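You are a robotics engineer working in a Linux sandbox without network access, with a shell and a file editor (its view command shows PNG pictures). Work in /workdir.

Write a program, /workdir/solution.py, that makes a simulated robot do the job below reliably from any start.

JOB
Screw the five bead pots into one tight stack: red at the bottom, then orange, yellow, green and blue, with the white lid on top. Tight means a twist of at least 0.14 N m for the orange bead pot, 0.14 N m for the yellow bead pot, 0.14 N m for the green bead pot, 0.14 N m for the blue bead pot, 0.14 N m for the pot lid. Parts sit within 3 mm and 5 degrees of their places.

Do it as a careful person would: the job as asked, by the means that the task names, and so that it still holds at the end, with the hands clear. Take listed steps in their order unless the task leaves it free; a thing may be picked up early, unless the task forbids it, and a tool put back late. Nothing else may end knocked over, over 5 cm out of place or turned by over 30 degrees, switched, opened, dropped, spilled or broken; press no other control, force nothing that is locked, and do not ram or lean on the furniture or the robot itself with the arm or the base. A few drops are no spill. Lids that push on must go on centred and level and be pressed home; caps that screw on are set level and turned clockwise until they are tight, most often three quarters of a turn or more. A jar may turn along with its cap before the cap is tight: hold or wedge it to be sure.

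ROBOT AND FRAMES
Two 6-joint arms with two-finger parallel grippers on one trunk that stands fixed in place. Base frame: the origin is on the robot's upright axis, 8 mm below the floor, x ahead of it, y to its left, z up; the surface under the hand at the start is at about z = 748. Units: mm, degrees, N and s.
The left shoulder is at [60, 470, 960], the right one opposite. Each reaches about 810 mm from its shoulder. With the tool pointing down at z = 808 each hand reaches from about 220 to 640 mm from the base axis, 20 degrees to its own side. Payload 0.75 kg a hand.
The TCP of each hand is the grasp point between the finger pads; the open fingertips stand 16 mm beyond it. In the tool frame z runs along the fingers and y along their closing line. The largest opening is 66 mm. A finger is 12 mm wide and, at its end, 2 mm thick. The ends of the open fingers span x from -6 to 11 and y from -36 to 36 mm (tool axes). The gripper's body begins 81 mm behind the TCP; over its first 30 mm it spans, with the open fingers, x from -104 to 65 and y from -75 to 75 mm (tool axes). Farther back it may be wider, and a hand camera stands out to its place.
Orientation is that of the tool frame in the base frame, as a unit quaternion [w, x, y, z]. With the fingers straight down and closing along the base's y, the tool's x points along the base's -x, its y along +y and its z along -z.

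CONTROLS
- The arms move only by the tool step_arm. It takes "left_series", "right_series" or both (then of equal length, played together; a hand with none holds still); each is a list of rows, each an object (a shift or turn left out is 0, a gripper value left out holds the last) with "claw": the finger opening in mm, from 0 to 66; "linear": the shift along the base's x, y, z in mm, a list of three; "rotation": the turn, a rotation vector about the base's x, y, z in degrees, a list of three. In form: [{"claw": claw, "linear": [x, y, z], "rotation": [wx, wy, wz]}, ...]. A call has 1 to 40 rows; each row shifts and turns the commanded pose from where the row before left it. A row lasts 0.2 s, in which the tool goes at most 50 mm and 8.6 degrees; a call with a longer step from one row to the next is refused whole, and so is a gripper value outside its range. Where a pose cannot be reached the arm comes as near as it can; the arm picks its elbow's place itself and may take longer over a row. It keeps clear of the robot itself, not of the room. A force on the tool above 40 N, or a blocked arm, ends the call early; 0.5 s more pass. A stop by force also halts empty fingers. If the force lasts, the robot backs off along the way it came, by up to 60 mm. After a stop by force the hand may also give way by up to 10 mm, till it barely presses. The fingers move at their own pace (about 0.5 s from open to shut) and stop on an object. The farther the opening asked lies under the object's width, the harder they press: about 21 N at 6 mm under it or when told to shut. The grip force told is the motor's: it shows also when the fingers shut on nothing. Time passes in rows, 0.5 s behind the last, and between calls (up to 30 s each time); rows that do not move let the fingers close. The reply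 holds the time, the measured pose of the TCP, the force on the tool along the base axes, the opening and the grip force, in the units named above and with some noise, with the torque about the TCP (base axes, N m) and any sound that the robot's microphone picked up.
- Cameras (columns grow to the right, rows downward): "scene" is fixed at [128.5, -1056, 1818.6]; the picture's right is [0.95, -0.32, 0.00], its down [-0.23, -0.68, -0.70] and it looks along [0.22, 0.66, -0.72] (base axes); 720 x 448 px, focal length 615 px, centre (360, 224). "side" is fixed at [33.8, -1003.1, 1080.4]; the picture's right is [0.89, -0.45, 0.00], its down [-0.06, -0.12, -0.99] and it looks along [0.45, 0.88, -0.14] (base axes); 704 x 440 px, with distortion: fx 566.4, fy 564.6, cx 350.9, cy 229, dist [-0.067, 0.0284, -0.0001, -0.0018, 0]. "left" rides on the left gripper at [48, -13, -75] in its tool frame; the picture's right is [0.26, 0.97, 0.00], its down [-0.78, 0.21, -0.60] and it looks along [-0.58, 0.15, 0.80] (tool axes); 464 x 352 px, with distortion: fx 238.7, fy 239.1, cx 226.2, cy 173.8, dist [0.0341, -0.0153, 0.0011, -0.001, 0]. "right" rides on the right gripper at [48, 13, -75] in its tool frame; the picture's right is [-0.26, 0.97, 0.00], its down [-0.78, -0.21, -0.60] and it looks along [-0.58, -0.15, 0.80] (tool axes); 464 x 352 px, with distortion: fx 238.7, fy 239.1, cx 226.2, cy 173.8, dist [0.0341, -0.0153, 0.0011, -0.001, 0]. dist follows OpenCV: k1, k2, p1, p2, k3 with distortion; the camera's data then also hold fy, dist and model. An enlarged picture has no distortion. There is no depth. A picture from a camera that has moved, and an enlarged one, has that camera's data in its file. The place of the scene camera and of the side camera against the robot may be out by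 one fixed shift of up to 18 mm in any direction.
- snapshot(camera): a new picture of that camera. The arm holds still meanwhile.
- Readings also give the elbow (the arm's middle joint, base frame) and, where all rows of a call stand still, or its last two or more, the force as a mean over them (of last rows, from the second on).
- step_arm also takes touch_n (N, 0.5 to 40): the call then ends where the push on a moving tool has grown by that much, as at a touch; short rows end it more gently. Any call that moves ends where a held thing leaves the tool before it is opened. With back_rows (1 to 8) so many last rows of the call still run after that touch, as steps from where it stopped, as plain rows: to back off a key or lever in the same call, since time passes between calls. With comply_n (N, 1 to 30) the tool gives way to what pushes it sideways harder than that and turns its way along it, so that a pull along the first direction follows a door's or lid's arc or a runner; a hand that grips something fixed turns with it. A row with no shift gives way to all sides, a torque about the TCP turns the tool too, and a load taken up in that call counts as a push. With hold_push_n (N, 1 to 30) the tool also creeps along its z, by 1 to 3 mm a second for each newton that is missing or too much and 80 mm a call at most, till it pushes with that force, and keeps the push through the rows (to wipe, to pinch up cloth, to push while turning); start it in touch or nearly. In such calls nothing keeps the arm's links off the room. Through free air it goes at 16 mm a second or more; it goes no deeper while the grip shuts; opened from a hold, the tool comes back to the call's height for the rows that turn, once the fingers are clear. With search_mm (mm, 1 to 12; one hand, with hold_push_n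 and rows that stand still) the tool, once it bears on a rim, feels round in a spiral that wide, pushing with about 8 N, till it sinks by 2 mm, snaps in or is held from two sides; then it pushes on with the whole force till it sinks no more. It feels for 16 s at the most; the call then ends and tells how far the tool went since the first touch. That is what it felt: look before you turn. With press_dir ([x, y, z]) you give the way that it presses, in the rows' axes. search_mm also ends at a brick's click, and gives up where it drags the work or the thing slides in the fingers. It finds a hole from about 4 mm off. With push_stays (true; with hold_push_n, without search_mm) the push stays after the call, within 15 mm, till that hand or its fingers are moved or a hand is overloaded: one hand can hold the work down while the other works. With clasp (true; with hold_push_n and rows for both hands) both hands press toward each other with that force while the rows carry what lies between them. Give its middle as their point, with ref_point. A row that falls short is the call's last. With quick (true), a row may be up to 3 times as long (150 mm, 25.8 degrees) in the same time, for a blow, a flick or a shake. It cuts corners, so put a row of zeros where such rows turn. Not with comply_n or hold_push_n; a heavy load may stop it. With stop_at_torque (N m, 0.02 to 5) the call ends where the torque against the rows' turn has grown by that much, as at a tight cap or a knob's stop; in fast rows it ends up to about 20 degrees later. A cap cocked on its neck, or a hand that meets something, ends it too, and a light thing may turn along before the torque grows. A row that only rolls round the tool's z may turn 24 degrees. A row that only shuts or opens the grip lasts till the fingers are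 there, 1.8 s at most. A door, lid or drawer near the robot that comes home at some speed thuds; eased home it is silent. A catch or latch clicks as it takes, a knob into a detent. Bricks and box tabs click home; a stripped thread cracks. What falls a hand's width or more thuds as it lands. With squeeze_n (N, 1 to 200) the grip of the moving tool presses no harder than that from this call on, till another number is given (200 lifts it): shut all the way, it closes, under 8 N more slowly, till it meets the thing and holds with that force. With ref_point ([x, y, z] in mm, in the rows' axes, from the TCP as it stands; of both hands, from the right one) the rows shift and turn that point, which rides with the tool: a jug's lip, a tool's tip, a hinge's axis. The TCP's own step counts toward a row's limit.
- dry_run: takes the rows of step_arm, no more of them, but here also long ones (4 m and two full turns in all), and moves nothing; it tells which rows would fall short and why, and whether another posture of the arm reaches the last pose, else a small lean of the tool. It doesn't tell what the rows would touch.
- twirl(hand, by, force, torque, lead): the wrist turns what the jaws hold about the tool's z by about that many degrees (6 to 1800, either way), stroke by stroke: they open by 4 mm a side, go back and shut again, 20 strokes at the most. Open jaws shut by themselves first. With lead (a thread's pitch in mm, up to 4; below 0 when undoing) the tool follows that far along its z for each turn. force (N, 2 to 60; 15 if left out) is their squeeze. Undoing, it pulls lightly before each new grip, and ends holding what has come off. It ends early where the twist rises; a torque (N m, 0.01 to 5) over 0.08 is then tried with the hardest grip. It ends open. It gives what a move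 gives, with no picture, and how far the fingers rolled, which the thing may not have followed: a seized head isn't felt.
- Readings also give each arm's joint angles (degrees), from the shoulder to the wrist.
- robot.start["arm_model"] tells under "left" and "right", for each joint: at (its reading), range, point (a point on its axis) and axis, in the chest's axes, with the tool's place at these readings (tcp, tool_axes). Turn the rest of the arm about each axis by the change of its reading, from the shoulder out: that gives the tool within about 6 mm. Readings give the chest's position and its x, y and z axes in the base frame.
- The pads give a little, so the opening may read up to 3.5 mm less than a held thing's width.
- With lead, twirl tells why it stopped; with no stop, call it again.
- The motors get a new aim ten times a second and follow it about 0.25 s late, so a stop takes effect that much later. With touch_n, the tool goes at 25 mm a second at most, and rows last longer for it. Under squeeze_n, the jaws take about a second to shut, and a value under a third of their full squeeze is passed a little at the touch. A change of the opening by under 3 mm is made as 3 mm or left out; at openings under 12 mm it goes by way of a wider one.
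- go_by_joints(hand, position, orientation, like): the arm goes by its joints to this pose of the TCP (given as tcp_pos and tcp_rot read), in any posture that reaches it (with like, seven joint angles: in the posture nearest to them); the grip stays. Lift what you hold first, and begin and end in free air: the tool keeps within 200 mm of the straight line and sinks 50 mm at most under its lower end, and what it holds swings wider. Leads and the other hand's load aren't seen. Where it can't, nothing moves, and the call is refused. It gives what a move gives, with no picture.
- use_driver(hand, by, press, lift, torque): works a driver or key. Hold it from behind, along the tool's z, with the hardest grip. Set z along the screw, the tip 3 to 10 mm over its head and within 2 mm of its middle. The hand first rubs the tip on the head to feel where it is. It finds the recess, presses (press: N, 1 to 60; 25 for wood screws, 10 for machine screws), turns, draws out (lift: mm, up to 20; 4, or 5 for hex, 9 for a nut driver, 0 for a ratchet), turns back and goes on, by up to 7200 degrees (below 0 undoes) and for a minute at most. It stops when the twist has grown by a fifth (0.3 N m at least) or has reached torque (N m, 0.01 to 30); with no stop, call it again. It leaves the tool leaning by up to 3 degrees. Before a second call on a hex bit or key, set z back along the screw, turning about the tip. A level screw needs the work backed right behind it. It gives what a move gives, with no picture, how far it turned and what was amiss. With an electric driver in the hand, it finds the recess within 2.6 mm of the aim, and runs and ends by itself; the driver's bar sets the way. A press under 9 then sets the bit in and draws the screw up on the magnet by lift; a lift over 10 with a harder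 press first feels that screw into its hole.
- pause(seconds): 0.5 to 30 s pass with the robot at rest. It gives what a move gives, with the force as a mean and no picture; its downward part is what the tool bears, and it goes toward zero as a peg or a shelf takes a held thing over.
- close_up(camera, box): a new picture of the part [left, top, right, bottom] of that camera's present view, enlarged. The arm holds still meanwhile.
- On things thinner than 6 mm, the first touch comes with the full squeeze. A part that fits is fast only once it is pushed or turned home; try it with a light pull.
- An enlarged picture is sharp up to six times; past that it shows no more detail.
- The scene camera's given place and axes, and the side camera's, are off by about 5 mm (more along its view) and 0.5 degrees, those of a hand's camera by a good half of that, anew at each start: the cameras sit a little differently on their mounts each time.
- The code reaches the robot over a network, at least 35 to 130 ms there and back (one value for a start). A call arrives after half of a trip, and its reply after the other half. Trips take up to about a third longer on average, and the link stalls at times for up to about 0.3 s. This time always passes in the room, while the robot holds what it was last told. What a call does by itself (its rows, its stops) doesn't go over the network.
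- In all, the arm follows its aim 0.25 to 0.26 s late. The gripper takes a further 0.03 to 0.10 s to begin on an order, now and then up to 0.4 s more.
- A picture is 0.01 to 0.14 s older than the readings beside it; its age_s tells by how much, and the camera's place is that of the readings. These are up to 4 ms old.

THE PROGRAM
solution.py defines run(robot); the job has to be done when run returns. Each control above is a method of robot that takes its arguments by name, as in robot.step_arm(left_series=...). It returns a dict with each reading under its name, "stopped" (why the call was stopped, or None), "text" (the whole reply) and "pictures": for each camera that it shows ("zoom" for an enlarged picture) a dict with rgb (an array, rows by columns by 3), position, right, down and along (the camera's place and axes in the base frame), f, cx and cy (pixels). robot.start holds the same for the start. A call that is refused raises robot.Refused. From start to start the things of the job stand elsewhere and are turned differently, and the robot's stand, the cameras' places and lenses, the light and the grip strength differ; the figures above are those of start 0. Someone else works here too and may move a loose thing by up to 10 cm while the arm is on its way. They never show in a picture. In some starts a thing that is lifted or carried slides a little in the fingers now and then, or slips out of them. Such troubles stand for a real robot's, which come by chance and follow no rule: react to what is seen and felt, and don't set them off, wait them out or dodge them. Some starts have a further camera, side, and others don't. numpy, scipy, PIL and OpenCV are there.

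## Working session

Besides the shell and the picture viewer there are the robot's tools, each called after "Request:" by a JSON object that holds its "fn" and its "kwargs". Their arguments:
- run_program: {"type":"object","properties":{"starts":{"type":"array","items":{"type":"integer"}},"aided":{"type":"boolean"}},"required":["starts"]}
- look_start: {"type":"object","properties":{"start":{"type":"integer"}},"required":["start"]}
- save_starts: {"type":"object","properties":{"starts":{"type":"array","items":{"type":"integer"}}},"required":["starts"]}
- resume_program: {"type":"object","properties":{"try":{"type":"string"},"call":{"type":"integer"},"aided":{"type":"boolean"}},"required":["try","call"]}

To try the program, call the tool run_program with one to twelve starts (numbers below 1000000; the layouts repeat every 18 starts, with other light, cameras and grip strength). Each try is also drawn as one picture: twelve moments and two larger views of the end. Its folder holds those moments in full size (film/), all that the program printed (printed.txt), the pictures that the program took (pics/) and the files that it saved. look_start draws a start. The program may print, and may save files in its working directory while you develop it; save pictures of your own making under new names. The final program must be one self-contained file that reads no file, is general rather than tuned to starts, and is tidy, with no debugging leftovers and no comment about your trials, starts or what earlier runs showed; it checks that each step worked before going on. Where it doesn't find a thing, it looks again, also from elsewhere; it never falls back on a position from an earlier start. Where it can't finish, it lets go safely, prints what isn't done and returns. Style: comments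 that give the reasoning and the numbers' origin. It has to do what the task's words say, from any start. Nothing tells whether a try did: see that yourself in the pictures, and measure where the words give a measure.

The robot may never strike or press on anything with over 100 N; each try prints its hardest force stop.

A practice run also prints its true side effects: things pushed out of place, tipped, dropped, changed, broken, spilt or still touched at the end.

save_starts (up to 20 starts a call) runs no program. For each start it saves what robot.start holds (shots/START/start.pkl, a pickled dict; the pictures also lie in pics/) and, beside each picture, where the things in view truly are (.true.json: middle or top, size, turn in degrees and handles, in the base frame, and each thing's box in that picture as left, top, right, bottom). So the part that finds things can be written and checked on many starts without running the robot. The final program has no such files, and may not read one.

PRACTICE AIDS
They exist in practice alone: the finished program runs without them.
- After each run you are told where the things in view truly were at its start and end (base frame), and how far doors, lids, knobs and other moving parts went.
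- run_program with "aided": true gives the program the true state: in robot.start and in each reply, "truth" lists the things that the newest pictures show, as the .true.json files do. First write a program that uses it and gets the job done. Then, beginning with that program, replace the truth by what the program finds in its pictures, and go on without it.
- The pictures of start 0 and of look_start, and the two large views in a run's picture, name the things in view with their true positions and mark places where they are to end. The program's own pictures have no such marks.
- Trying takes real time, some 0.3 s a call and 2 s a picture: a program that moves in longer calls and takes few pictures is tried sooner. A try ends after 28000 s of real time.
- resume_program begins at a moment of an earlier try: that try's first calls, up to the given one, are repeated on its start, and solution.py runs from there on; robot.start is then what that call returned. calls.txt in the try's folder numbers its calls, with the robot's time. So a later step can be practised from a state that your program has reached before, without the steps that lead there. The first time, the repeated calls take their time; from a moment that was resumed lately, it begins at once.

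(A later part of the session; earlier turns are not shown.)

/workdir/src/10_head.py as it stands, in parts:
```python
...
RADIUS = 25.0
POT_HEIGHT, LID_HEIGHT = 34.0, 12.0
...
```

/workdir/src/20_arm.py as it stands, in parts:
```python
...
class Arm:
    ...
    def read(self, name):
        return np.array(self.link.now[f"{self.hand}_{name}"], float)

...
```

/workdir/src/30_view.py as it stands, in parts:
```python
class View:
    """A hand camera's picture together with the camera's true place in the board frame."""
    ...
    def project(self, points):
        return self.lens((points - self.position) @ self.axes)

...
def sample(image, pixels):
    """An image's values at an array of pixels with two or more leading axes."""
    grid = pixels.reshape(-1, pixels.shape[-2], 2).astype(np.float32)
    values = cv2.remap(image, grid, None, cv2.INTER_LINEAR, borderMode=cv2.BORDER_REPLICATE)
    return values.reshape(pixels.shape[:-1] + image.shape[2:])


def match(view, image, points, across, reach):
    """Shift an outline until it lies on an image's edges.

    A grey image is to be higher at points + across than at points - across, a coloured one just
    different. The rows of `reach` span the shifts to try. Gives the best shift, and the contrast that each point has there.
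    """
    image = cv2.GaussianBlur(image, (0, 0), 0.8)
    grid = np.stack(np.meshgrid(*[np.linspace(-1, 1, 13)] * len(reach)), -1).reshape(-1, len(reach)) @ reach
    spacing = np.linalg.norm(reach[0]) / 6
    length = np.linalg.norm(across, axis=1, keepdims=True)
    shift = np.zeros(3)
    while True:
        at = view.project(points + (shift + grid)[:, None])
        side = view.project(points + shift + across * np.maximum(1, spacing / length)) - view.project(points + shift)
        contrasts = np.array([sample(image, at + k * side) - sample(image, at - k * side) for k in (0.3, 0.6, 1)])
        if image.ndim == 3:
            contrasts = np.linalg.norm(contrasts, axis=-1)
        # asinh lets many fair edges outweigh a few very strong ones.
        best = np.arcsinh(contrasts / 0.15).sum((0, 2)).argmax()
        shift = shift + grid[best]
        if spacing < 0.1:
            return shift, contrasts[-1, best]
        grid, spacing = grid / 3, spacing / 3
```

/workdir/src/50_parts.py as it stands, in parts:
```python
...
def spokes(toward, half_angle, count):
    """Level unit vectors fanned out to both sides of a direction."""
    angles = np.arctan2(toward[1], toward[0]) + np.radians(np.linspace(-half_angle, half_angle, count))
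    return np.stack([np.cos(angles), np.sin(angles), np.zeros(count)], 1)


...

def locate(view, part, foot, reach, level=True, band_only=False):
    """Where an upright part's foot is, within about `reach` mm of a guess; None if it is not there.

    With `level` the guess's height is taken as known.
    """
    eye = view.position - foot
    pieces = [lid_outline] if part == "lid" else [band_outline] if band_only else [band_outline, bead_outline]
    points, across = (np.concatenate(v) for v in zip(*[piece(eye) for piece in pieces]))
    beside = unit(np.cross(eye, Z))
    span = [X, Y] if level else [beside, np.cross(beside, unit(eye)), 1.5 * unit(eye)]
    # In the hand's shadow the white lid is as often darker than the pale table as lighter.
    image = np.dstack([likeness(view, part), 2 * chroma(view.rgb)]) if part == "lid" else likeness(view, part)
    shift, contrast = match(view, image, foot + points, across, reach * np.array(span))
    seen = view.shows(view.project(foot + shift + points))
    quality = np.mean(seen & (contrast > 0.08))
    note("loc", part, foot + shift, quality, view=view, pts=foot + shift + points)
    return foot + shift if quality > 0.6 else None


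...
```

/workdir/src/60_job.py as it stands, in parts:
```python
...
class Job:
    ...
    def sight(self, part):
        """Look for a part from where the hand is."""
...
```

```bash
cd /workdir && cat src/60_job.py dev/harness.py build.sh show.sh dev/locs.py dev/off.py
```

```text
# Points on the open hand (tool frame) that must keep clear of the other parts: the backs of the
# fingers, which thicken by 0.45 mm a millimetre, the camera, and the body's front.
HAND_POINTS = np.array(
    [(x, side * (36 + 0.45 * (16 - z)), z) for z in (16, 0, -20, -45) for x in (0.35 * z - 7, 12) for side in (1, -1)]
    + [(60, y, -65) for y in (-25, 0, 25)]
    + [(x, y, -81) for x in (65, 20, -25, -65, -104) for y in (-75, -38, 0, 38, 75)])
WOUND = -160  # the twist at which a screwing stroke begins; the roll joint ends at 175 deg
HOLD_LEAN = 59


def height_of(part):
    return LID_HEIGHT if part == "lid" else POT_HEIGHT


class Job:
    def __init__(self, robot):
        self.link = Link(robot)
        self.arms = [Arm(self.link, "left"), Arm(self.link, "right")]
        self.arm = None  # the one at work
        self.held = None  # the foot of the part that it holds, in its tool frame
        self.feet = {}  # where each part was last seen
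        self.hues = {}
        self.stack = []
        self.site = None

    # ---- getting about

    def top(self):
        return self.feet[self.stack[-1]][2] + height_of(self.stack[-1]) if self.stack else 0

    def travel(self, position, twist, lean=0):
        """Take the empty hand to a stance, high over all parts."""
        arm = self.arm

        def above(stance):
            stance = np.r_[stance[:2], max(stance[2], self.top() + POT_HEIGHT + 30), stance[3:]]
            for _ in range(20):  # the arm reaches less far high up
                if arm.solve(stance, 22) is None:
                    stance[:2] += 0.01 * (arm.shoulder() - stance[:3])[:2]
            return stance

        goal = np.r_[position, twist, lean]
        for stance in (above(arm.stance), above(goal), goal):
            if np.abs(stance - arm.stance).max() > 1:
                arm.move(stance[:3], *stance[3:], step=40)

    def use(self, arm):
        """Make this arm the one at work, parking the other."""
        if self.arm not in (arm, None):
            self.travel(self.arm.errors.to_board(PARK * [1, self.arm.side, 1]), 0)
        self.arm = arm

    def room(self, points, part):
        """Least distance from these points to the other parts."""
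        return min(np.maximum(np.linalg.norm(points[..., :2] - foot[:2], axis=-1) - RADIUS,
                              points[..., 2] - foot[2] - height_of(other)).min()
                   for other, foot in self.feet.items() if other != part)

    def carry(self, part, foot):
        """Carry the held part to just above a place: low, so that it comes to no harm if it slips."""
        arm = self.arm
        twist, lean = arm.stance[3:]
        here, there = np.r_[self.feet[part][:2], 12], np.r_[foot[:2], 12]

        def stance(place):
            return np.r_[place - arm.axes_at(np.r_[place, twist, lean]) @ self.held, twist, lean]

        def free(corner):
            way = np.concatenate([np.linspace(here, corner, 12), np.linspace(corner, there, 12)])
            hand = np.array([s[:3] + HAND_POINTS @ arm.axes_at(s).T for s in map(stance, way)])
            return (self.room(way - 12 * Z, part) > RADIUS + 8 and self.room(hand, part) > 2
                    and arm.solve(stance(corner), 22) is not None)

        corners = [(here + there) / 2 + [x, y, 0] for x in range(-120, 61, 30) for y in range(-120, 121, 30)]
        corners.sort(key=lambda corner: flat_distance(here, corner) + flat_distance(corner, there))
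        corner = next(filter(free, corners), None)
        for place in [corner, there] if corner is not None else [here + 30 * Z, there + 30 * Z, there]:
            arm.move(stance(place)[:3])

    # ---- finding things

    def prepare(self):
        """Calibrate both arms, and tell the parts apart."""
        for arm in self.arms:
            arm.swing(PARK * [1, arm.side, 1], 0, 0)
        for arm in self.arms:
            self.use(arm)
            for view in calibrate(arm):
                if not self.feet:
                    self.name_parts(view)
        if not self.feet:
            raise Trouble("the six parts are not to be seen together")
        # Both hands reach this place on the table pointing straight down, which on the board they do not.
        self.site = np.r_[self.arm.errors.to_board(np.array([335, 0, 0]))[:2], -BOARD_HEIGHT]

    def name_parts(self, view):
        """Name the parts in a view that shows all. Hues shift, so red, orange and yellow go by their order."""
        warm = [blob for blob in blobs(view, "orange") if -60 < blob[1] < 90][:3]
        others = [[blob for blob in blobs(view, part) if part == "lid" or hue_gap(blob[1], HUE[part]) < 35][:1]
                  for part in PARTS[3:]]
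        found = sum(others, sorted(warm, key=lambda blob: blob[1]))
        if len(found) == len(PARTS) and all(flat_distance(a[0], b[0]) > 40
                                            for a, b in itertools.combinations(found, 2)):
            for part, (foot, hue) in zip(PARTS, found):
                self.feet[part], self.hues[part] = np.r_[foot[:2], ground(foot)], hue
            note("parts", *self.feet.values(), *self.hues.values())

    def sight(self, part):
        """Look for a part from where the hand is."""
        height = STOREY * self.stack.index(part) if part in self.stack else 0
        for foot, hue in blobs(self.arm.look(), part, height):
            if part == "lid":
                right = self.room(foot, part) > 15
            else:
                right = part == min(POTS, key=lambda pot: hue_gap(hue, self.hues[pot]))
            if right and (part in self.stack or self.room(foot, part) > 10):
                self.feet[part] = np.r_[foot[:2], ground(foot) + height]
                note("sight", part, foot, hue)
                return True
        return False

    def search(self, part):
        """Find a part that is not where it was, looking from one place after another."""
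        for (*position, direction, lean), arm in itertools.product(SURVEY, sorted(self.arms, key=lambda a: a is not self.arm)):
            self.use(arm)
            position = np.array(position) * [1, arm.side, 1]
            position[2] = max(position[2], self.top() + 70)
            self.travel(position, arm.stance[3], lean)
            face(arm, position, direction * arm.side, lean)
            if self.sight(part):
                return
        raise Trouble(f"the {part} part is nowhere to be seen")

    # ---- taking and putting

    def grip_point(self, arm, part, foot, twist, lean=0):
        """Where the TCP goes to grip a part, with the fingertips short of its lower edge."""
        axes = arm.axes_at(np.r_[foot, twist, lean])
        if part == "lid":
            return foot + Z * (4 + lean / 10) - axes @ [0.5, 0, 16]
        return foot + Z * 18 - axes @ [0, 0, 8]

    def plan(self, part, foot):
        """The arm, twist and lean with which to grip a part: as upright as reach and room allow."""
        arms = sorted(self.arms, key=lambda arm: flat_distance(arm.shoulder(), foot))
        for need, lean, arm in itertools.product((8, 2), (0, 10, 15, 20, 25, 30, 35, 40, 45), arms):
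            for twist in (0, -20, 20, -40, 40) if lean else (0, -20, 20, -40, 40, -60, 60, -80, 80):
                stance = np.r_[self.grip_point(arm, part, foot, twist, lean), twist, lean]
                if (self.room(stance[:3] + HAND_POINTS @ arm.axes_at(stance).T, part) > need
                        and arm.solve(stance + [0, 0, 45, 0, 0], 30) is not None):
                    return arm, twist, lean
        raise Trouble(f"neither hand can get at the {part} part")

    def hover(self, part, foot, twist, lean=0):
        """Where the camera shows a part whole, from the side from which it is to be gripped."""
        axes = self.arm.axes_at(np.r_[foot, twist, lean])
        return self.grip_point(self.arm, part, foot, twist, lean) + axes @ [15, 0, -45]

    def approach(self, part):
        """Bring a hand over a part, which someone may move meanwhile."""
        for _ in range(5):
            guess = self.feet[part]
            arm, twist, lean = self.plan(part, guess)
            note("pick", part, arm.hand, twist, lean)
            self.use(arm)
            self.travel(self.hover(part, guess, twist, lean), twist, lean)
            foot = locate(arm.zoom(guess), part, guess, 12)
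            if foot is None:
                if not self.sight(part) or flat_distance(self.feet[part], guess) < 6:
                    self.search(part)
                continue
            self.feet[part] = foot
            if arm.solve(np.r_[self.grip_point(arm, part, foot, twist, lean) + 30 * Z, twist, lean], 20) is not None:
                return
        raise Trouble(f"the {part} part is not found standing upright")

    def take(self, part):
        """Grip the part that the hand is over."""
        arm, foot = self.arm, self.feet[part]
        point = self.grip_point(arm, part, foot, *arm.stance[3:])
        axes = arm.axes_at(np.r_[point, arm.stance[3:]])
        arm.move(point - 32 * axes[:, 2])
        arm.move(point - 5 * axes[:, 2], step=8)
        arm.settle(point)
        arm.grip(0)
        self.held = (foot - point) @ axes
        self.check_held(part)

    def check_held(self, part, *others):
        """See how the part sits in the fingers now. Gives the view, which also shows `others`."""
        tcp, axes = self.arm.pose()
        view = self.arm.zoom(tcp + axes @ self.held, *others)
        foot = locate(view, part, tcp + axes @ self.held, 5, level=False)
        if foot is None or abs(self.arm.read("gripper_width") - 2 * RADIUS) > 4:
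            raise Trouble(f"the {part} part is not in the fingers")
        self.feet[part], self.held = foot, (foot - tcp) @ axes
        note("held", part, self.held, self.arm.read("gripper_force"))
        return view

    def lift(self, part):
        """Take a part and raise it clear of the board."""
        self.approach(part)
        self.take(part)
        self.arm.move(self.arm.stance[:3] + (12 - ground(self.feet[part])) * Z, step=5)

    def let_go(self):
        arm = self.arm
        arm.press(0)
        arm.grip(66)
        self.held = None
        arm.move(arm.stance[:3] - 45 * arm.axes_at(arm.stance)[:, 2], step=10)

    def put(self, part, foot):
        """Carry the held part to a place and stand it there."""
        self.carry(part, foot)
        self.check_held(part)
        point = self.arm.pose()[0] + foot - self.feet[part]
        self.arm.move(point + 4 * Z, step=5)
        self.arm.move(point - 1.5 * Z, step=1.5)
        self.feet[part] = foot
        self.let_go()

    def free_place(self, part):
        """The nearest free place on the felt where the hand at work can grip from straight above."""
        places = [np.array([x, y, 0.0]) for x in range(-70, 71, 20) for y in range(-240, 241, 20)]
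        for place in sorted(places, key=lambda place: flat_distance(place, self.feet[part])):
            if (self.room(place, part) > 60 and flat_distance(place, self.site) > 170
                    and self.arm.solve(np.r_[place + 70 * Z, 0, 0], 45) is not None):
                return place
        raise Trouble("there is no free place on the board")

    # ---- screwing

    def found_stack(self):
        """Stand the red pot on the site."""
        self.lift("red")
        self.put("red", self.site)
        foot = locate(self.arm.zoom(self.site), "red", self.site, 12)
        if foot is None:
            raise Trouble("the red pot is not where it was put")
        self.feet["red"] = foot

    def bring(self, part):
        """Bring a part over the stack, gripped from straight above."""
        self.lift(part)
        if self.arm.stance[4]:
            self.put(part, self.free_place(part))
            return self.bring(part)
        arm, seat = self.arm, self.feet[self.stack[-1]]
        self.carry(part, seat + 165 * arm.side * Y)
        arm.roll(WOUND - arm.stance[3])
        axes = arm.axes_at(np.r_[seat, WOUND, 0])
        over = seat + (POT_HEIGHT + 15) * Z - axes @ self.held + 3 * axes[:, 0]
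        arm.move(np.r_[arm.stance[:2], over[2]])
        arm.move(over)

    def start_thread(self, part):
        """Set the held part on the stack. The thread catches within 2 mm and then centres it."""
        arm, below = self.arm, self.stack[-1]
        for attempt in range(9):
            view = self.check_held(part, self.feet[below])
            seat = locate(view, below, self.feet[below], 8, band_only=True)
            if seat is None:
                raise Trouble("the stack is not under the hand")
            self.feet[below] = seat
            note("SEAT", part, self.feet[part] - seat, truth=[part, below])
            if attempt:
                if flat_distance(self.feet[part], seat) < 1.3:
                    return
                arm.press(0)
                arm.move(arm.stance[:3] + 6 * Z, step=2)
            point = seat + POT_HEIGHT * Z - arm.axes_at(arm.stance) @ self.held
            arm.settle(point + 4 * Z)
            arm.move(point - 2.5 * Z, step=1)
            arm.press(8)
        raise Trouble(f"the {part} part's thread does not catch")

    def regrip(self, part):
        """Let go, wind the wrist back, and grip the part on top afresh. Gives its height over the pot below."""
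        arm, below = self.arm, self.stack[-1]
        self.feet[part] = arm.pose()[0] + arm.pose()[1] @ self.held
        self.let_go()
        arm.roll(WOUND - arm.stance[3])
        height = self.measure(part)
        self.take(part)
        return height

    def measure(self, part):
        """Look at the part on top from above. Gives its height over the pot below."""
        below = self.stack[-1]
        view = self.arm.zoom(self.feet[part], self.feet[part] - STOREY * Z)
        foot = locate(view, part, self.feet[part], 7, level=False)
        if foot is None:
            raise Trouble(f"the {part} part is not on the stack")
        self.feet[part] = foot
        for pot in self.stack:
            self.feet[pot][:2] = foot[:2]
        note("MEASURE", part, foot[2] - self.feet[below][2], truth=[part, below, "red"])
        return foot[2] - self.feet[below][2]

    def tighten(self, part, idle, wanted):
        """Turn in small steps until the twist has risen by `wanted`, or the stroke ends."""
        arm, rise = self.arm, 0
        while arm.stance[3] < 158:
            arm.roll(min(12 if rise < 0.06 else 5, 160 - arm.stance[3]))
            rise = arm.twist() - idle
            note("roll", arm.stance[3], rise, arm.pose()[0], arm.read("ft_force"), truth=[part, "red"])
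            if rise > wanted and arm.twist(6) - idle > wanted - 0.01:
                return True
        return False

    def screw(self, part):
        arm = self.arm
        arm.press(12)
        arm.roll(160 - arm.stance[3])
        idle = arm.twist(10)
        note("idle", idle)
        if self.regrip(part) > 33:
            raise Trouble(f"the {part} part does not follow its thread")
        arm.press(12)
        arm.roll(230)
        if part == "lid":
            self.finish(idle)
        else:
            arm.press(38)
            tight = self.tighten(part, idle, 0.18)
            note("TIGHT", part, tight)
        self.check_held(part)
        self.let_go()
        self.measure(part)
        self.feet[part][2] = self.feet[self.stack[-1]][2] + STOREY

    def finish(self, idle):
        self.regrip("lid")
        helper = next(arm for arm in self.arms if arm is not self.arm)
        foot = self.feet["red"].copy()
        axes = helper.axes_at(np.r_[foot, 0, HOLD_LEAN])
        ahead = np.cross(axes[:, 1], Z)
        offset = 16 * Z - axes @ [3.5, 0, 9]
        helper.swing(foot + offset - 150 * ahead + 100 * Z, 0, HOLD_LEAN)
        helper.move(foot + offset - 45 * ahead + 15 * Z)
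        for gap in (20, 0):
            view = helper.zoom(foot, foot + STOREY * Z)
            foot = locate(view, "red", foot, 6, level=False, band_only=True)
            note("HOLD", foot - self.feet["red"], helper.read("ft_force"))
            helper.settle(foot + offset - gap * ahead + 0.2 * gap * Z)
        helper.grip(0)
        helper.look(); self.link.call("snapshot", camera="scene")
        note("holding", helper.read("gripper_width"), helper.read("ft_force"), truth=["lid", "red"])
        self.arm.press(3)
        tight = self.tighten("lid", idle, 0.9)
        helper.press(0)
        helper.grip(66)
        helper.move(foot + offset - 45 * ahead + 15 * Z, step=8)
        helper.move(foot + offset - 150 * ahead + 100 * Z)

    def add(self, part):
        if part == "red":
            return self.found_stack()
        self.bring(part)
        self.start_thread(part)
        self.screw(part)

    def work(self):
        self.prepare()
        for part in PARTS:
            for _ in range(5):
                try:
                    self.add(part)
                    break
                except Trouble as trouble:
                    print(trouble)
                    if self.held is not None:
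                        foot = self.arm.pose()[0] + self.arm.pose()[1] @ self.held
                        note("LOST", part, foot)
                        self.feet[part] = np.r_[foot[:2], ground(foot)]
                        self.let_go()
            else:
                raise Trouble("gave up")
            self.stack.append(part)
        self.use(None)


def hue_gap(a, b):
    return abs((a - b + 180) % 360 - 180)


def run(robot):
    Job(robot).work()

# ---- dev harness
import pickle, traceback
np.set_printoptions(precision=1,suppress=True,linewidth=250)
_S={'log':[],'truth':{},'locs':[]}
_F=open('notes.txt','w')
class _R:
    def __init__(s,r): s._r=r; s.start=r.start; s.Refused=r.Refused; s._n('start',{},r.start)
    def _n(s,n,kw,r):
        for t in r.get('truth') or []: _S['truth'][t['name']]=t
        _S['log'].append((n,kw,{k:v for k,v in r.items() if k!='pictures'}))
        x=[l for l in r.get('text','').split('\n') if not l.startswith(('left','right','chest','t:'))]
        if n in('step_arm','pause','go_by_joints') and (r.get('stopped') or [l for l in x if 'sound' in l or 'hear' in l]): print('#%d !!'%(len(_S['log'])-1),[l[:90] for l in x])
    def __getattr__(s,n):
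        def f(**kw):
            r=getattr(s._r,n)(**kw); s._n(n,kw,r); return r
        return f
def note(*a,truth=(),view=None,pts=None):
    o=[('%.2f'%v if isinstance(v,(float,np.floating)) else str(v)) for v in a]
    for n in truth:
        for k,t in _S['truth'].items():
            if n in k and 'pot' in k: o.append('| %s %s y%d t%s'%(n[:3],' '.join('%d'%v for v in t['centre']),t['yaw'],t['tilt']))
    _F.write(' '.join(['#%d'%(len(_S['log'])-1)]+o)+'\n'); _F.flush()
    if view is not None:
        _S['locs'].append((len(_S['log'])-1,a,{k:(np.uint8(v) if k=='rgb' else v) for k,v in view.__dict__.items() if k!='chain'},pts))
_run=run
def run(robot):
    try: _run(_R(robot))
    except Exception: print(traceback.format_exc()[-600:])
    finally:
        pickle.dump(_S['log'],open('log.pkl','wb')); pickle.dump(_S['locs'],open('locs.pkl','wb'))
cat src/*.py dev/harness.py > solution.py; python3 -m py_compile solution.py
grep -E "$2" runs/$1/notes.txt | cut -c1-${3:-170}
exec(open('/workdir/dev/off.py').read())
ims=[]
for arg in sys.argv[2:]:
    run,ks=arg.split(':');LO=pickle.load(open(f'/workdir/runs/{run}/locs.pkl','rb'))
    for k in ks.split(','):
        S=[l for l in LO if l[0]==int(k)];im=S[0][2]['rgb'].copy()
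        for l,c in zip(S,((255,0,255),(0,255,255),(255,255,0),(0,255,0))):
            v=View.__new__(View);v.__dict__.update(l[2])
            if l[3] is not None:
                for u in v.project(l[3]): cv2.circle(im,(int(round(u[0])),int(round(u[1]))),1,c,-1)
        cv2.putText(im,run[4:]+' '+k,(4,14),0,.45,(255,255,0));ims.append(cv2.resize(im,(464,352),interpolation=cv2.INTER_AREA))
tile(ims,min(len(ims),4),sc=float(sys.argv[1]))
import glob,pickle,time,sys
for f in sorted(glob.glob('/workdir/src/*.py')): exec(compile(open(f).read(),f,'exec'))
np.set_printoptions(precision=2,suppress=True,linewidth=200)
def qof(ch,last,h):
    return ch.inverse(np.array(last[h+'_tcp_pos']),Rotation.from_quat(last[h+'_tcp_rot'],scalar_first=True).as_matrix(),np.array(last[h+'_joint angles'])[Chain.USED])[0]
def tile(ims,n,name='m.png',sc=1):
    ims=[cv2.resize(np.uint8(i),None,fx=sc,fy=sc,interpolation=cv2.INTER_AREA) for i in ims]
    H=max(i.shape[0] for i in ims);W=max(i.shape[1] for i in ims)
    o=np.zeros((H*((len(ims)+n-1)//n),W*n,3),np.uint8)
    for k,i in enumerate(ims):
        if i.ndim==2: i=i[...,None]
        o[k//n*H:k//n*H+i.shape[0],k%n*W:k%n*W+i.shape[1]]=i
    cv2.imwrite('/workdir/'+name,o[...,::-1])
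def dots(im,uv,c=(255,0,255)):
    for u in uv.reshape(-1,2):
        x,y=int(round(u[0])),int(round(u[1]))
        if 0<=x<im.shape[1] and 0<=y<im.shape[0]: im[y,x]=c
    return im
```

```bash
cd /workdir && ls runs | tail -20; echo; cut -c1-200 runs/022_start0/notes.txt | head -70; echo; cut -c1-200 runs/022_start1/notes.txt | head -60
```

```text
009_start7
010_start7
012_start0
012_start1
012_start10
012_start16
012_start5
012_start9
013_start1
014_start1
015_start1
016_start1
017_start1
018_start1
019_start1
019_start10
020_start1
021_start10
022_start0
022_start1

#30 cal left 646 0.23 0.01 [  0.4  -0.6   0.6   0.9   0.3   0.1   1.5   0.2  -0.3   0.1  -0.    0.    0.1 510.2  15.  754.8  -0.2] [-3.3 -0.8  2.5]
#30 parts [-0.3  6.7  0. ] [  39.5 -192.     0. ] [-29.4 124.    0. ] [ -30. -114.    0.] [ 40.  201.3   0. ] [ 60. -76.   0.] -4.08 20.92 49.54 145.23 -128.79 -116.15
#60 cal right 689 0.19 0.01 [  0.6  -0.3  -2.7   0.2   0.7   0.    0.2   0.5  -0.1   0.1   0.1  -0.1   0.1 519.4   7.5 752.8  -1. ] [-2.7 -1.4  0.2]
#60 pick red left 0 15
#65 loc red [-0.2 -1.6  0. ] 0.95
#85 settle 7 [-0.4 -0.8  0.7] [ 10.6 -10.7]
#87 loc red [-1.9 -1.8  1.2] 0.94
#87 held red [ 5.9 -0.2 24.7] 20.7
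#94 loc red [-185.3  -10.6   10.4] 0.91
#94 held red [ 6.3  0.1 24.8] 21.1
#103 loc red [-183.2  -13.4   -8. ] 0.92
#103 pick orange right 0 0
#112 loc orange [  39.3 -199.7    0. ] 0.91
#120 settle 1 [ 0.3  0.  -0.4] [0.2 0.2]
#122 loc orange [  39.  -200.1    0.5] 0.94
#122 held orange [ 0.2  0.1 25.3] 21.0
#134 loc orange [-181.4  -12.    38.4] 0.90
#134 held orange [-0.1  0.3 27.1] 21.2
#134 loc red [-189.6  -17.8   -8. ] 0.57
#134 LOST orange [-181.4  -12.    38.4]
#138 pick orange left 0 0
#146 loc orange [-188.3   -7.2   -8. ] 0.86
#160 settle 4 [-1.1  0.3  0.5] [-0.   0.1]
#162 loc orange [-188.4   -7.    -4.8] 0.89
#162 held orange [-0.7  0.2 23.4] 20.9
#176 loc orange [-182.9  -16.4   38.8] 0.92
#176 held orange [-0.7  0.2 23.2] 21.1
#176 loc red [-191.1   -7.1   -8. ] 0.61
#176 SEAT orange [ 8.2 -9.2 46.8] | ora 294 -243 773 y-111 t90 | red 330 3 809 y49 t1
#180 settle 1 [-0.3  0.7 -0.1] [-0.   0.3]
#184 loc orange [-192.1   -3.9   17.7] 0.90
#184 held orange [-0.8 -0.1 23.7] 20.4
#184 loc red [-194.5    1.8   -8. ] 0.72
#184 SEAT orange [ 2.4 -5.8 25.7] | ora 294 -243 773 y-111 t90 | red 321 15 788 y49 t1
#189 settle 0 [ 0.1 -0.1 -0.7] [ 0.2 -0. ]
#193 loc orange [-196.4    4.3   16.1] 0.91
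#193 held orange [-1.  -0.1 24. ] 20.8
#193 loc red [-198.4    9.8   -8. ] 0.70
#193 SEAT orange [ 2.  -5.5 24.1] | ora 294 -243 773 y-111 t90 | red 317 24 786 y49 t1
#206 settle 4 [1.2 0.  0.9] [ 0.2 -0.1]
#210 loc orange [-200.    12.7   19.7] 0.92
#210 held orange [-1.   0.  23.5] 21.0
#210 loc red [-203.1   18.6   -8. ] 0.70
#210 SEAT orange [ 3.1 -5.9 27.7] | ora 294 -243 773 y-111 t90 | red 313 33 789 y49 t1
#217 settle 1 [ 0.   0.1 -0.1] [-0. -0.]
#221 loc orange [-204.6   20.5   19.6] 0.91
#221 held orange [-1.7  0.3 24.6] 21.2
#221 loc red [-207.9   26.3   -8. ] 0.70
#221 SEAT orange [ 3.3 -5.7 27.6] | ora 294 -243 773 y-111 t90 | red 308 41 789 y49 t1
#226 settle 0 [-0.   0.8 -0.2] [-0.   0.3]
#230 loc orange [-209.5   29.6   22.9] 0.91
#230 held orange [-0.8 -0.4 23.5] 21.1
#230 loc red [-212.3   28.7   -8. ] 0.06
#230 LOST orange [-209.5   29.6   22.9]
#234 pick orange left 0 0
#239 loc orange [-200.9   30.    -8. ] 0.00
#247 sight orange [-230.7 -285.7   -8. ] 18.99
#247 pick orange right 0 0
#254 loc orange [-227.1 -276.    -8. ] 0.15
#255 sight orange [-208. -248.   -8.] 25.59
#255 pick orange right 0 0
#262 loc orange [-217.5 -253.    -8. ] 0.44
#263 sight orange [-214.9 -257.1   -8. ] 25.69
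#263 pick orange right 0 0
#270 loc orange [-215.  -250.9   -8. ] 0.45
#271 sight orange [-211.3 -254.7   -8. ] 25.65
#278 sight orange [-232.4 -253.6   -8. ] 23.94
#278 pick orange right 0 0
#283 loc orange [-229.  -241.9   -8. ] 0.26
#284 sight orange [-211.8 -254.8   -8. ] 24.05

#30 cal left 703 0.12 0.00 [  0.1  -0.3   1.4   0.7  -1.2  -0.    1.6  -0.6  -0.1   0.   -0.    0.2   0.1 504.1  20.7 750.    1.7] [ 5.4 -0.9 -2.5]
#30 parts [-0.7  7.5  0. ] [  38.9 -189.7    0. ] [-30.1 125.6   0. ] [ -30.1 -113.3    0. ] [ 38.3 203.1   0. ] [ 58.7 -77.3   0. ] -18.36 9.15 45.58 143.31 -132.17 -153.98
#60 cal right 694 0.21 0.01 [  0.5  -0.2  -2.7   1.1  -2.5   0.    0.8  -0.2   0.1   0.2   0.2   0.2  -0.1 511.8  16.3 747.6   1.3] [-4.  -1.3  3.3]
#60 pick red left 0 10
#65 loc red [ 0.  -0.5  0. ] 0.94
#75 settle 2 [0.7 0.4 0.2] [ 7.  -7.3]
#77 loc red [ 1.  -1.1  4.2] 0.94
#77 held red [ 3.6 -0.  25.2] 26.5
#84 loc red [-179.6   -7.1    6.9] 0.34
#84 LOST red [-177.7  -12.1   10. ]
#88 pick red left 0 0
#91 loc red [-177.5  -12.2   -8. ] 0.92
#105 settle 4 [-0.5  0.4 -0.5] [-0.1  0.2]
#107 loc red [-178.3  -11.4   -5.9] 0.94
#107 held red [-0.4  0.  23.6] 26.8
#114 loc red [-178.7  -11.3    9.5] 0.93
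#114 held red [-0.5 -0.1 24. ] 26.8
#123 loc red [-176.9  -13.6   -8. ] 0.91
#123 pick orange right 0 0
#132 loc orange [  39.4 -199.8    0. ] 0.94
#140 settle 1 [-1.  -0.2  0.2] [-0.2 -0.2]
#142 loc orange [  37.2 -199.8   -0.3] 0.93
#142 held orange [ 0.6 -0.3 27.8] 26.9
#154 loc orange [-175.8  -12.7   37.9] 0.90
#154 held orange [ 1.  -0.  28.1] 26.5
#154 loc red [-183.2  -17.9   -8. ] 0.52
#154 LOST orange [-175.8  -12.7   37.9]
#158 pick orange left 0 0
#166 loc orange [-176.5  -14.3   -8. ] 0.60
#181 sight orange [-189.7   27.5   -8. ] 16.01
#181 pick orange left 0 0
#188 loc orange [-188.6   12.2   -8. ] 0.19
#189 sight orange [-136.  -56.   -8.] 12.31
#189 pick orange right -40 0
#198 loc orange [-128.1  -65.2   -8. ] 0.13
#199 sight orange [-185.2   27.1   -8. ] 15.89
#199 pick orange left 0 0
#208 loc orange [-188.7   12.9   -8. ] 0.16
#209 sight orange [-136.  -56.   -8.] 10.44
#209 pick orange right -40 0
#218 loc orange [-127.9  -39.1   -8. ] 0.14
#219 sight orange [-186.7   29.3   -8. ] 16.50
#219 pick orange left 0 0
#228 loc orange [-177.6   16.3   -8. ] 0.14
#229 sight orange [-136.  -56.   -8.] 9.91
#229 pick orange right -40 0
#238 loc orange [-128.   -40.1   -8. ] 0.14
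#239 sight orange [-187.6   30.8   -8. ] 15.76
#239 pick orange left 0 0
#248 loc orange [-180.5   38.6   -8. ] 0.09
#249 sight orange [-136.  -56.   -8.] 10.04
#249 pick orange right -40 0
#258 loc orange [-128.1  -67.3   -8. ] 0.13
#259 sight orange [-185.7   28.    -8. ] 15.38
#259 pick orange left 0 0
#268 loc orange [-183.6   15.3   -8. ] 0.17
#269 sight orange [-136.  -56.   -8.] 10.83
#269 pick orange right -40 0
#278 loc orange [-127.9  -40.    -8. ] 0.14
#279 sight orange [-186.2   29.1   -8. ] 15.81
```

```bash
cd /workdir && python3 dev/locs.py 1 022_start0:103,134,122 022_start1:84,154,77
```

```text
(no output)
```

View /workdir/m.png

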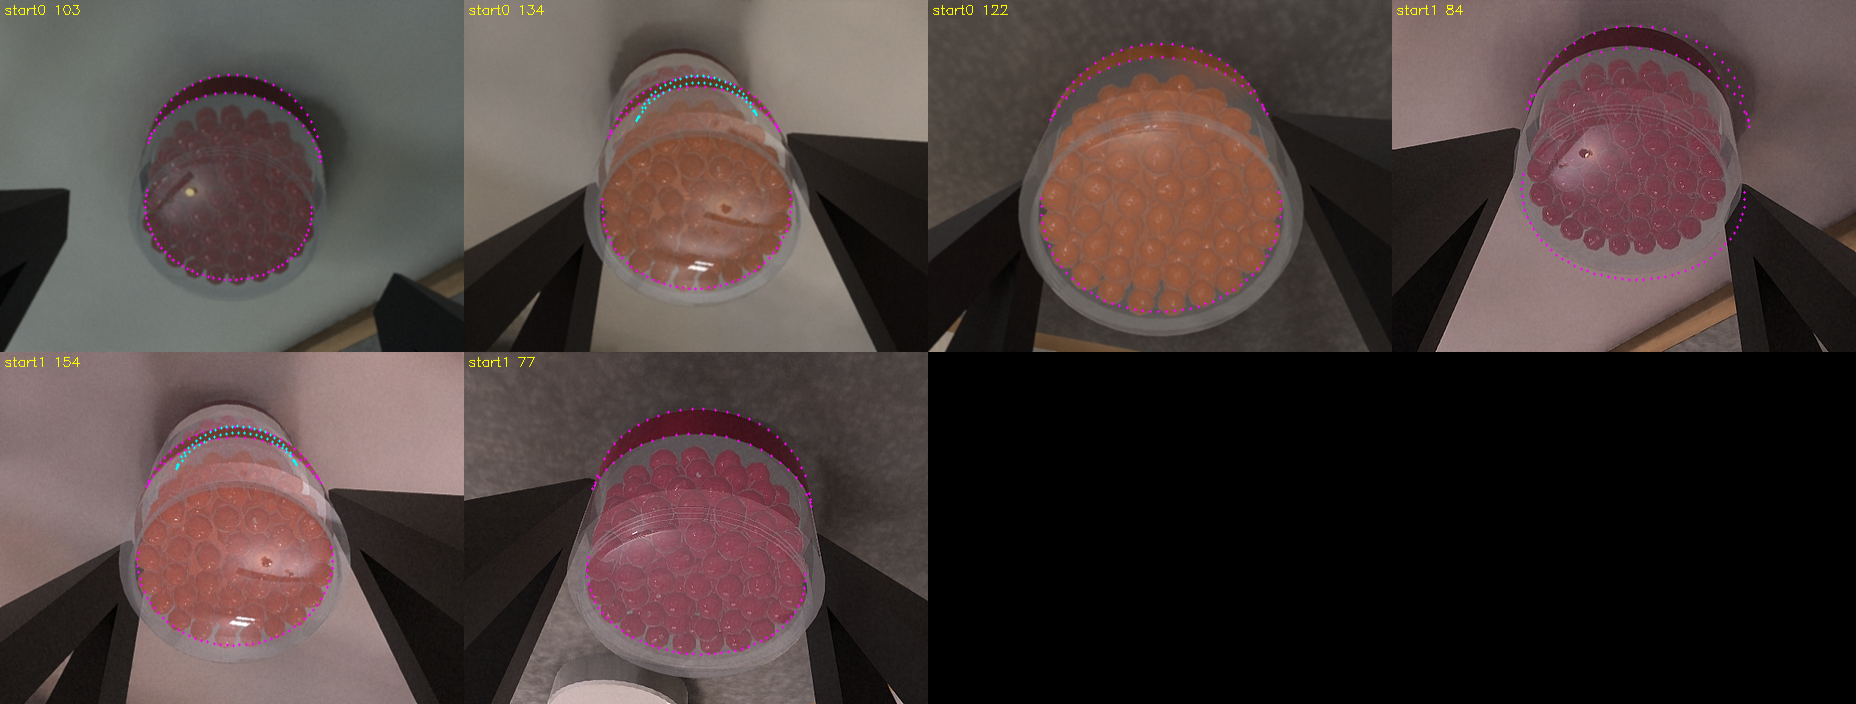

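```bash
cd /workdir && python3 - <<'E'
import re
def sub(f,a,b,n=1):
    s=open(f).read(); assert a in s,(f,a); open(f,'w').write(s.replace(a,b,n))
f='src/30_view.py'
sub(f,"contrasts = np.array([sample(image, at + k * side) - sample(image, at - k * side) for k in (0.3, 0.6, 1)])",
 "contrasts = np.nan_to_num([sample(image, at + k * side) - sample(image, at - k * side)\n                                   for k in (0.3, 0.6, 1)])")
f='src/50_parts.py'
sub(f,"level=True, band_only=False):","level=True, cover=None):")
sub(f,"With `level` the guess's height is taken as known.","With `level` the guess's height is taken as known. `cover` is the foot of a part above it,\n    which leaves only its band in sight.")
sub(f,"[band_outline] if band_only else [band_outline, bead_outline]","[band_outline, bead_outline] if cover is None else [band_outline]")
sub(f,"    shift, contrast = match(view, image, foot","""    if cover is not None:
        corners = view.project(np.concatenate([cover + RADIUS * spokes(X, 175, 36) + z * Z for z in (0, LID_HEIGHT)]))
        image[cv2.fillConvexPoly(np.zeros(image.shape, np.uint8), cv2.convexHull(np.int32(corners)), 1) > 0] = np.nan
    shift, contrast = match(view, image, foot""")
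E
cat > dev/c1.py <<'E'
exec(open('/workdir/dev/off.py').read())
def note(*a,**k): print('   ',*a)
for run in sys.argv[1:]:
    LO=pickle.load(open(f'/workdir/runs/{run}/locs.pkl','rb'))
    for a,b in zip(LO,LO[1:]):
        if a[0]==b[0]:
            v=View.__new__(View);v.__dict__.update(a[2]);v.rgb=np.float32(v.rgb)
            print(run,a[0],a[1][1:],b[1][1:])
            up=a[1][2];g=np.r_[up[:2],b[1][2][2]]
            locate(v,b[1][1],g,5,cover=up)
E
python3 dev/c1.py 022_start0 022_start1 017_start1 | cut -c1-170 | sed 's/np.float64//g;s/array//g' | head -50
```

```text
022_start0 134 ('orange', ([-181.38,  -11.98,   38.41]), (0.9019607843137255)) ('red', ([-189.56,  -17.81,   -8.  ]), (0.5740740740740741))
    loc red [-183.97   -8.46   -8.  ] 0.6666666666666666
022_start0 176 ('orange', ([-182.94,  -16.38,   38.78]), (0.9215686274509803)) ('red', ([-191.09,   -7.14,   -8.  ]), (0.6111111111111112))
    loc red [-184.33  -14.25   -8.  ] 0.0
022_start0 184 ('orange', ([-192.11,   -3.93,   17.73]), (0.9019607843137255)) ('red', ([-194.5 ,    1.85,   -8.  ]), (0.7222222222222222))
    loc red [-196.93   -8.83   -8.  ] 0.0
022_start0 193 ('orange', ([-196.41,    4.33,   16.11]), (0.9117647058823529)) ('red', ([-198.45,    9.85,   -8.  ]), (0.7037037037037037))
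    loc red [-193.08    8.59   -8.  ] 0.0
022_start0 210 ('orange', ([-200.01,   12.67,   19.74]), (0.9215686274509803)) ('red', ([-203.09,   18.59,   -8.  ]), (0.7037037037037037))
    loc red [-198.25   10.82   -8.  ] 0.0
022_start0 221 ('orange', ([-204.59,   20.54,   19.63]), (0.9117647058823529)) ('red', ([-207.88,   26.29,   -8.  ]), (0.7037037037037037))
    loc red [-205.71   16.19   -8.  ] 0.0
022_start0 230 ('orange', ([-209.45,   29.62,   22.91]), (0.9117647058823529)) ('red', ([-212.28,   28.66,   -8.  ]), (0.05555555555555555))
    loc red [-209.45   29.62   -8.  ] 0.0
022_start1 154 ('orange', ([-175.76,  -12.73,   37.89]), (0.9019607843137255)) ('red', ([-183.24,  -17.88,   -8.  ]), (0.5185185185185185))
    loc red [-176.78  -11.53   -8.  ] 0.6851851851851852
017_start1 160 ('orange', ([-160.63,  -16.72,   36.7 ]), (0.9583333333333334)) ('red', ([-164.59,  -14.47,   -8.  ]), (0.8125))
    loc red [-164.61  -14.5    -8.  ] 0.6851851851851852
017_start1 179 ('orange', ([-164.09,  -13.73,   26.72]), (0.9791666666666666)) ('red', ([-164.12,  -13.95,   -8.  ]), (0.875))
    loc red [-164.09  -13.91   -8.  ] 0.7777777777777778
017_start1 283 ('yellow', ([-163.86,  -20.41,   61.  ]), (1.0)) ('orange', ([-164.98,  -19.9 ,   20.  ]), (0.9583333333333334))
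    loc orange [-164.97  -19.86   20.  ] 0.8518518518518519
017_start1 303 ('yellow', ([-164.77,  -20.05,   54.36]), (1.0)) ('orange', ([-164.96,  -19.53,   20.  ]), (0.9583333333333334))
    loc orange [-164.96  -19.49   20.  ] 0.8518518518518519
017_start1 480 ('green', ([-165.72,   -4.28,   86.92]), (0.90625)) ('yellow', ([-167.88,   -5.92,   48.  ]), (0.875))
    loc yellow [-167.76   -5.85   48.  ] 0.6296296296296297
017_start1 497 ('green', ([-167.18,   -6.99,   82.98]), (0.9166666666666666)) ('yellow', ([-163.03,   -7.39,   48.  ]), (0.875))
    loc yellow [-163.01   -7.45   48.  ] 0.7777777777777778
017_start1 500 ('green', ([-169.88,   -7.52,   89.18]), (0.9166666666666666)) ('yellow', ([-163.62,   -7.87,   48.  ]), (0.875))
    loc yellow [-170.9   -12.52   48.  ] 0.4444444444444444
017_start1 519 ('green', ([-162.31,   -8.86,   82.02]), (0.9166666666666666)) ('yellow', ([-162.57,   -9.08,   48.  ]), (0.9166666666666666)
    loc yellow [-162.59   -9.04   48.  ] 0.7777777777777778
017_start1 623 ('blue', ([-163.63,  -15.08,  112.59]), (0.9895833333333334)) ('green', ([-163.61,  -13.57,   76.  ]), (0.9166666666666666))
    loc green [-163.63  -13.6    76.  ] 0.8333333333333334
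017_start1 641 ('blue', ([-162.3 ,  -13.13,  110.98]), (1.0)) ('green', ([-164.19,  -16.5 ,   76.  ]), (0.9166666666666666))
    loc green [-164.15  -16.55   76.  ] 0.7962962962962963
017_start1 644 ('blue', ([-161.81,  -11.45,  119.95]), (0.9895833333333334)) ('green', ([-164.08,  -16.76,   76.  ]), (0.8958333333333334))
    loc green [-164.03  -16.72   76.  ] 0.7592592592592593
017_start1 669 ('blue', ([-165.42,  -13.95,  110.08]), (0.9895833333333334)) ('green', ([-165.71,  -13.65,   76.  ]), (0.9375))
    loc green [-165.69  -13.67   76.  ] 0.8148148148148148
017_start1 810 ('lid', ([-164.3 ,  -10.81,  142.22]), (0.8666666666666667)) ('blue', ([-165.47,  -11.33,  104.  ]), (0.8958333333333334))
    loc blue [-165.41  -11.36  104.  ] 0.8148148148148148
017_start1 828 ('lid', ([-164.64,  -12.6 ,  137.15]), (0.9)) ('blue', ([-163.94,  -12.53,  104.  ]), (0.8958333333333334))
    loc blue [-163.99  -12.51  104.  ] 0.7777777777777778
```

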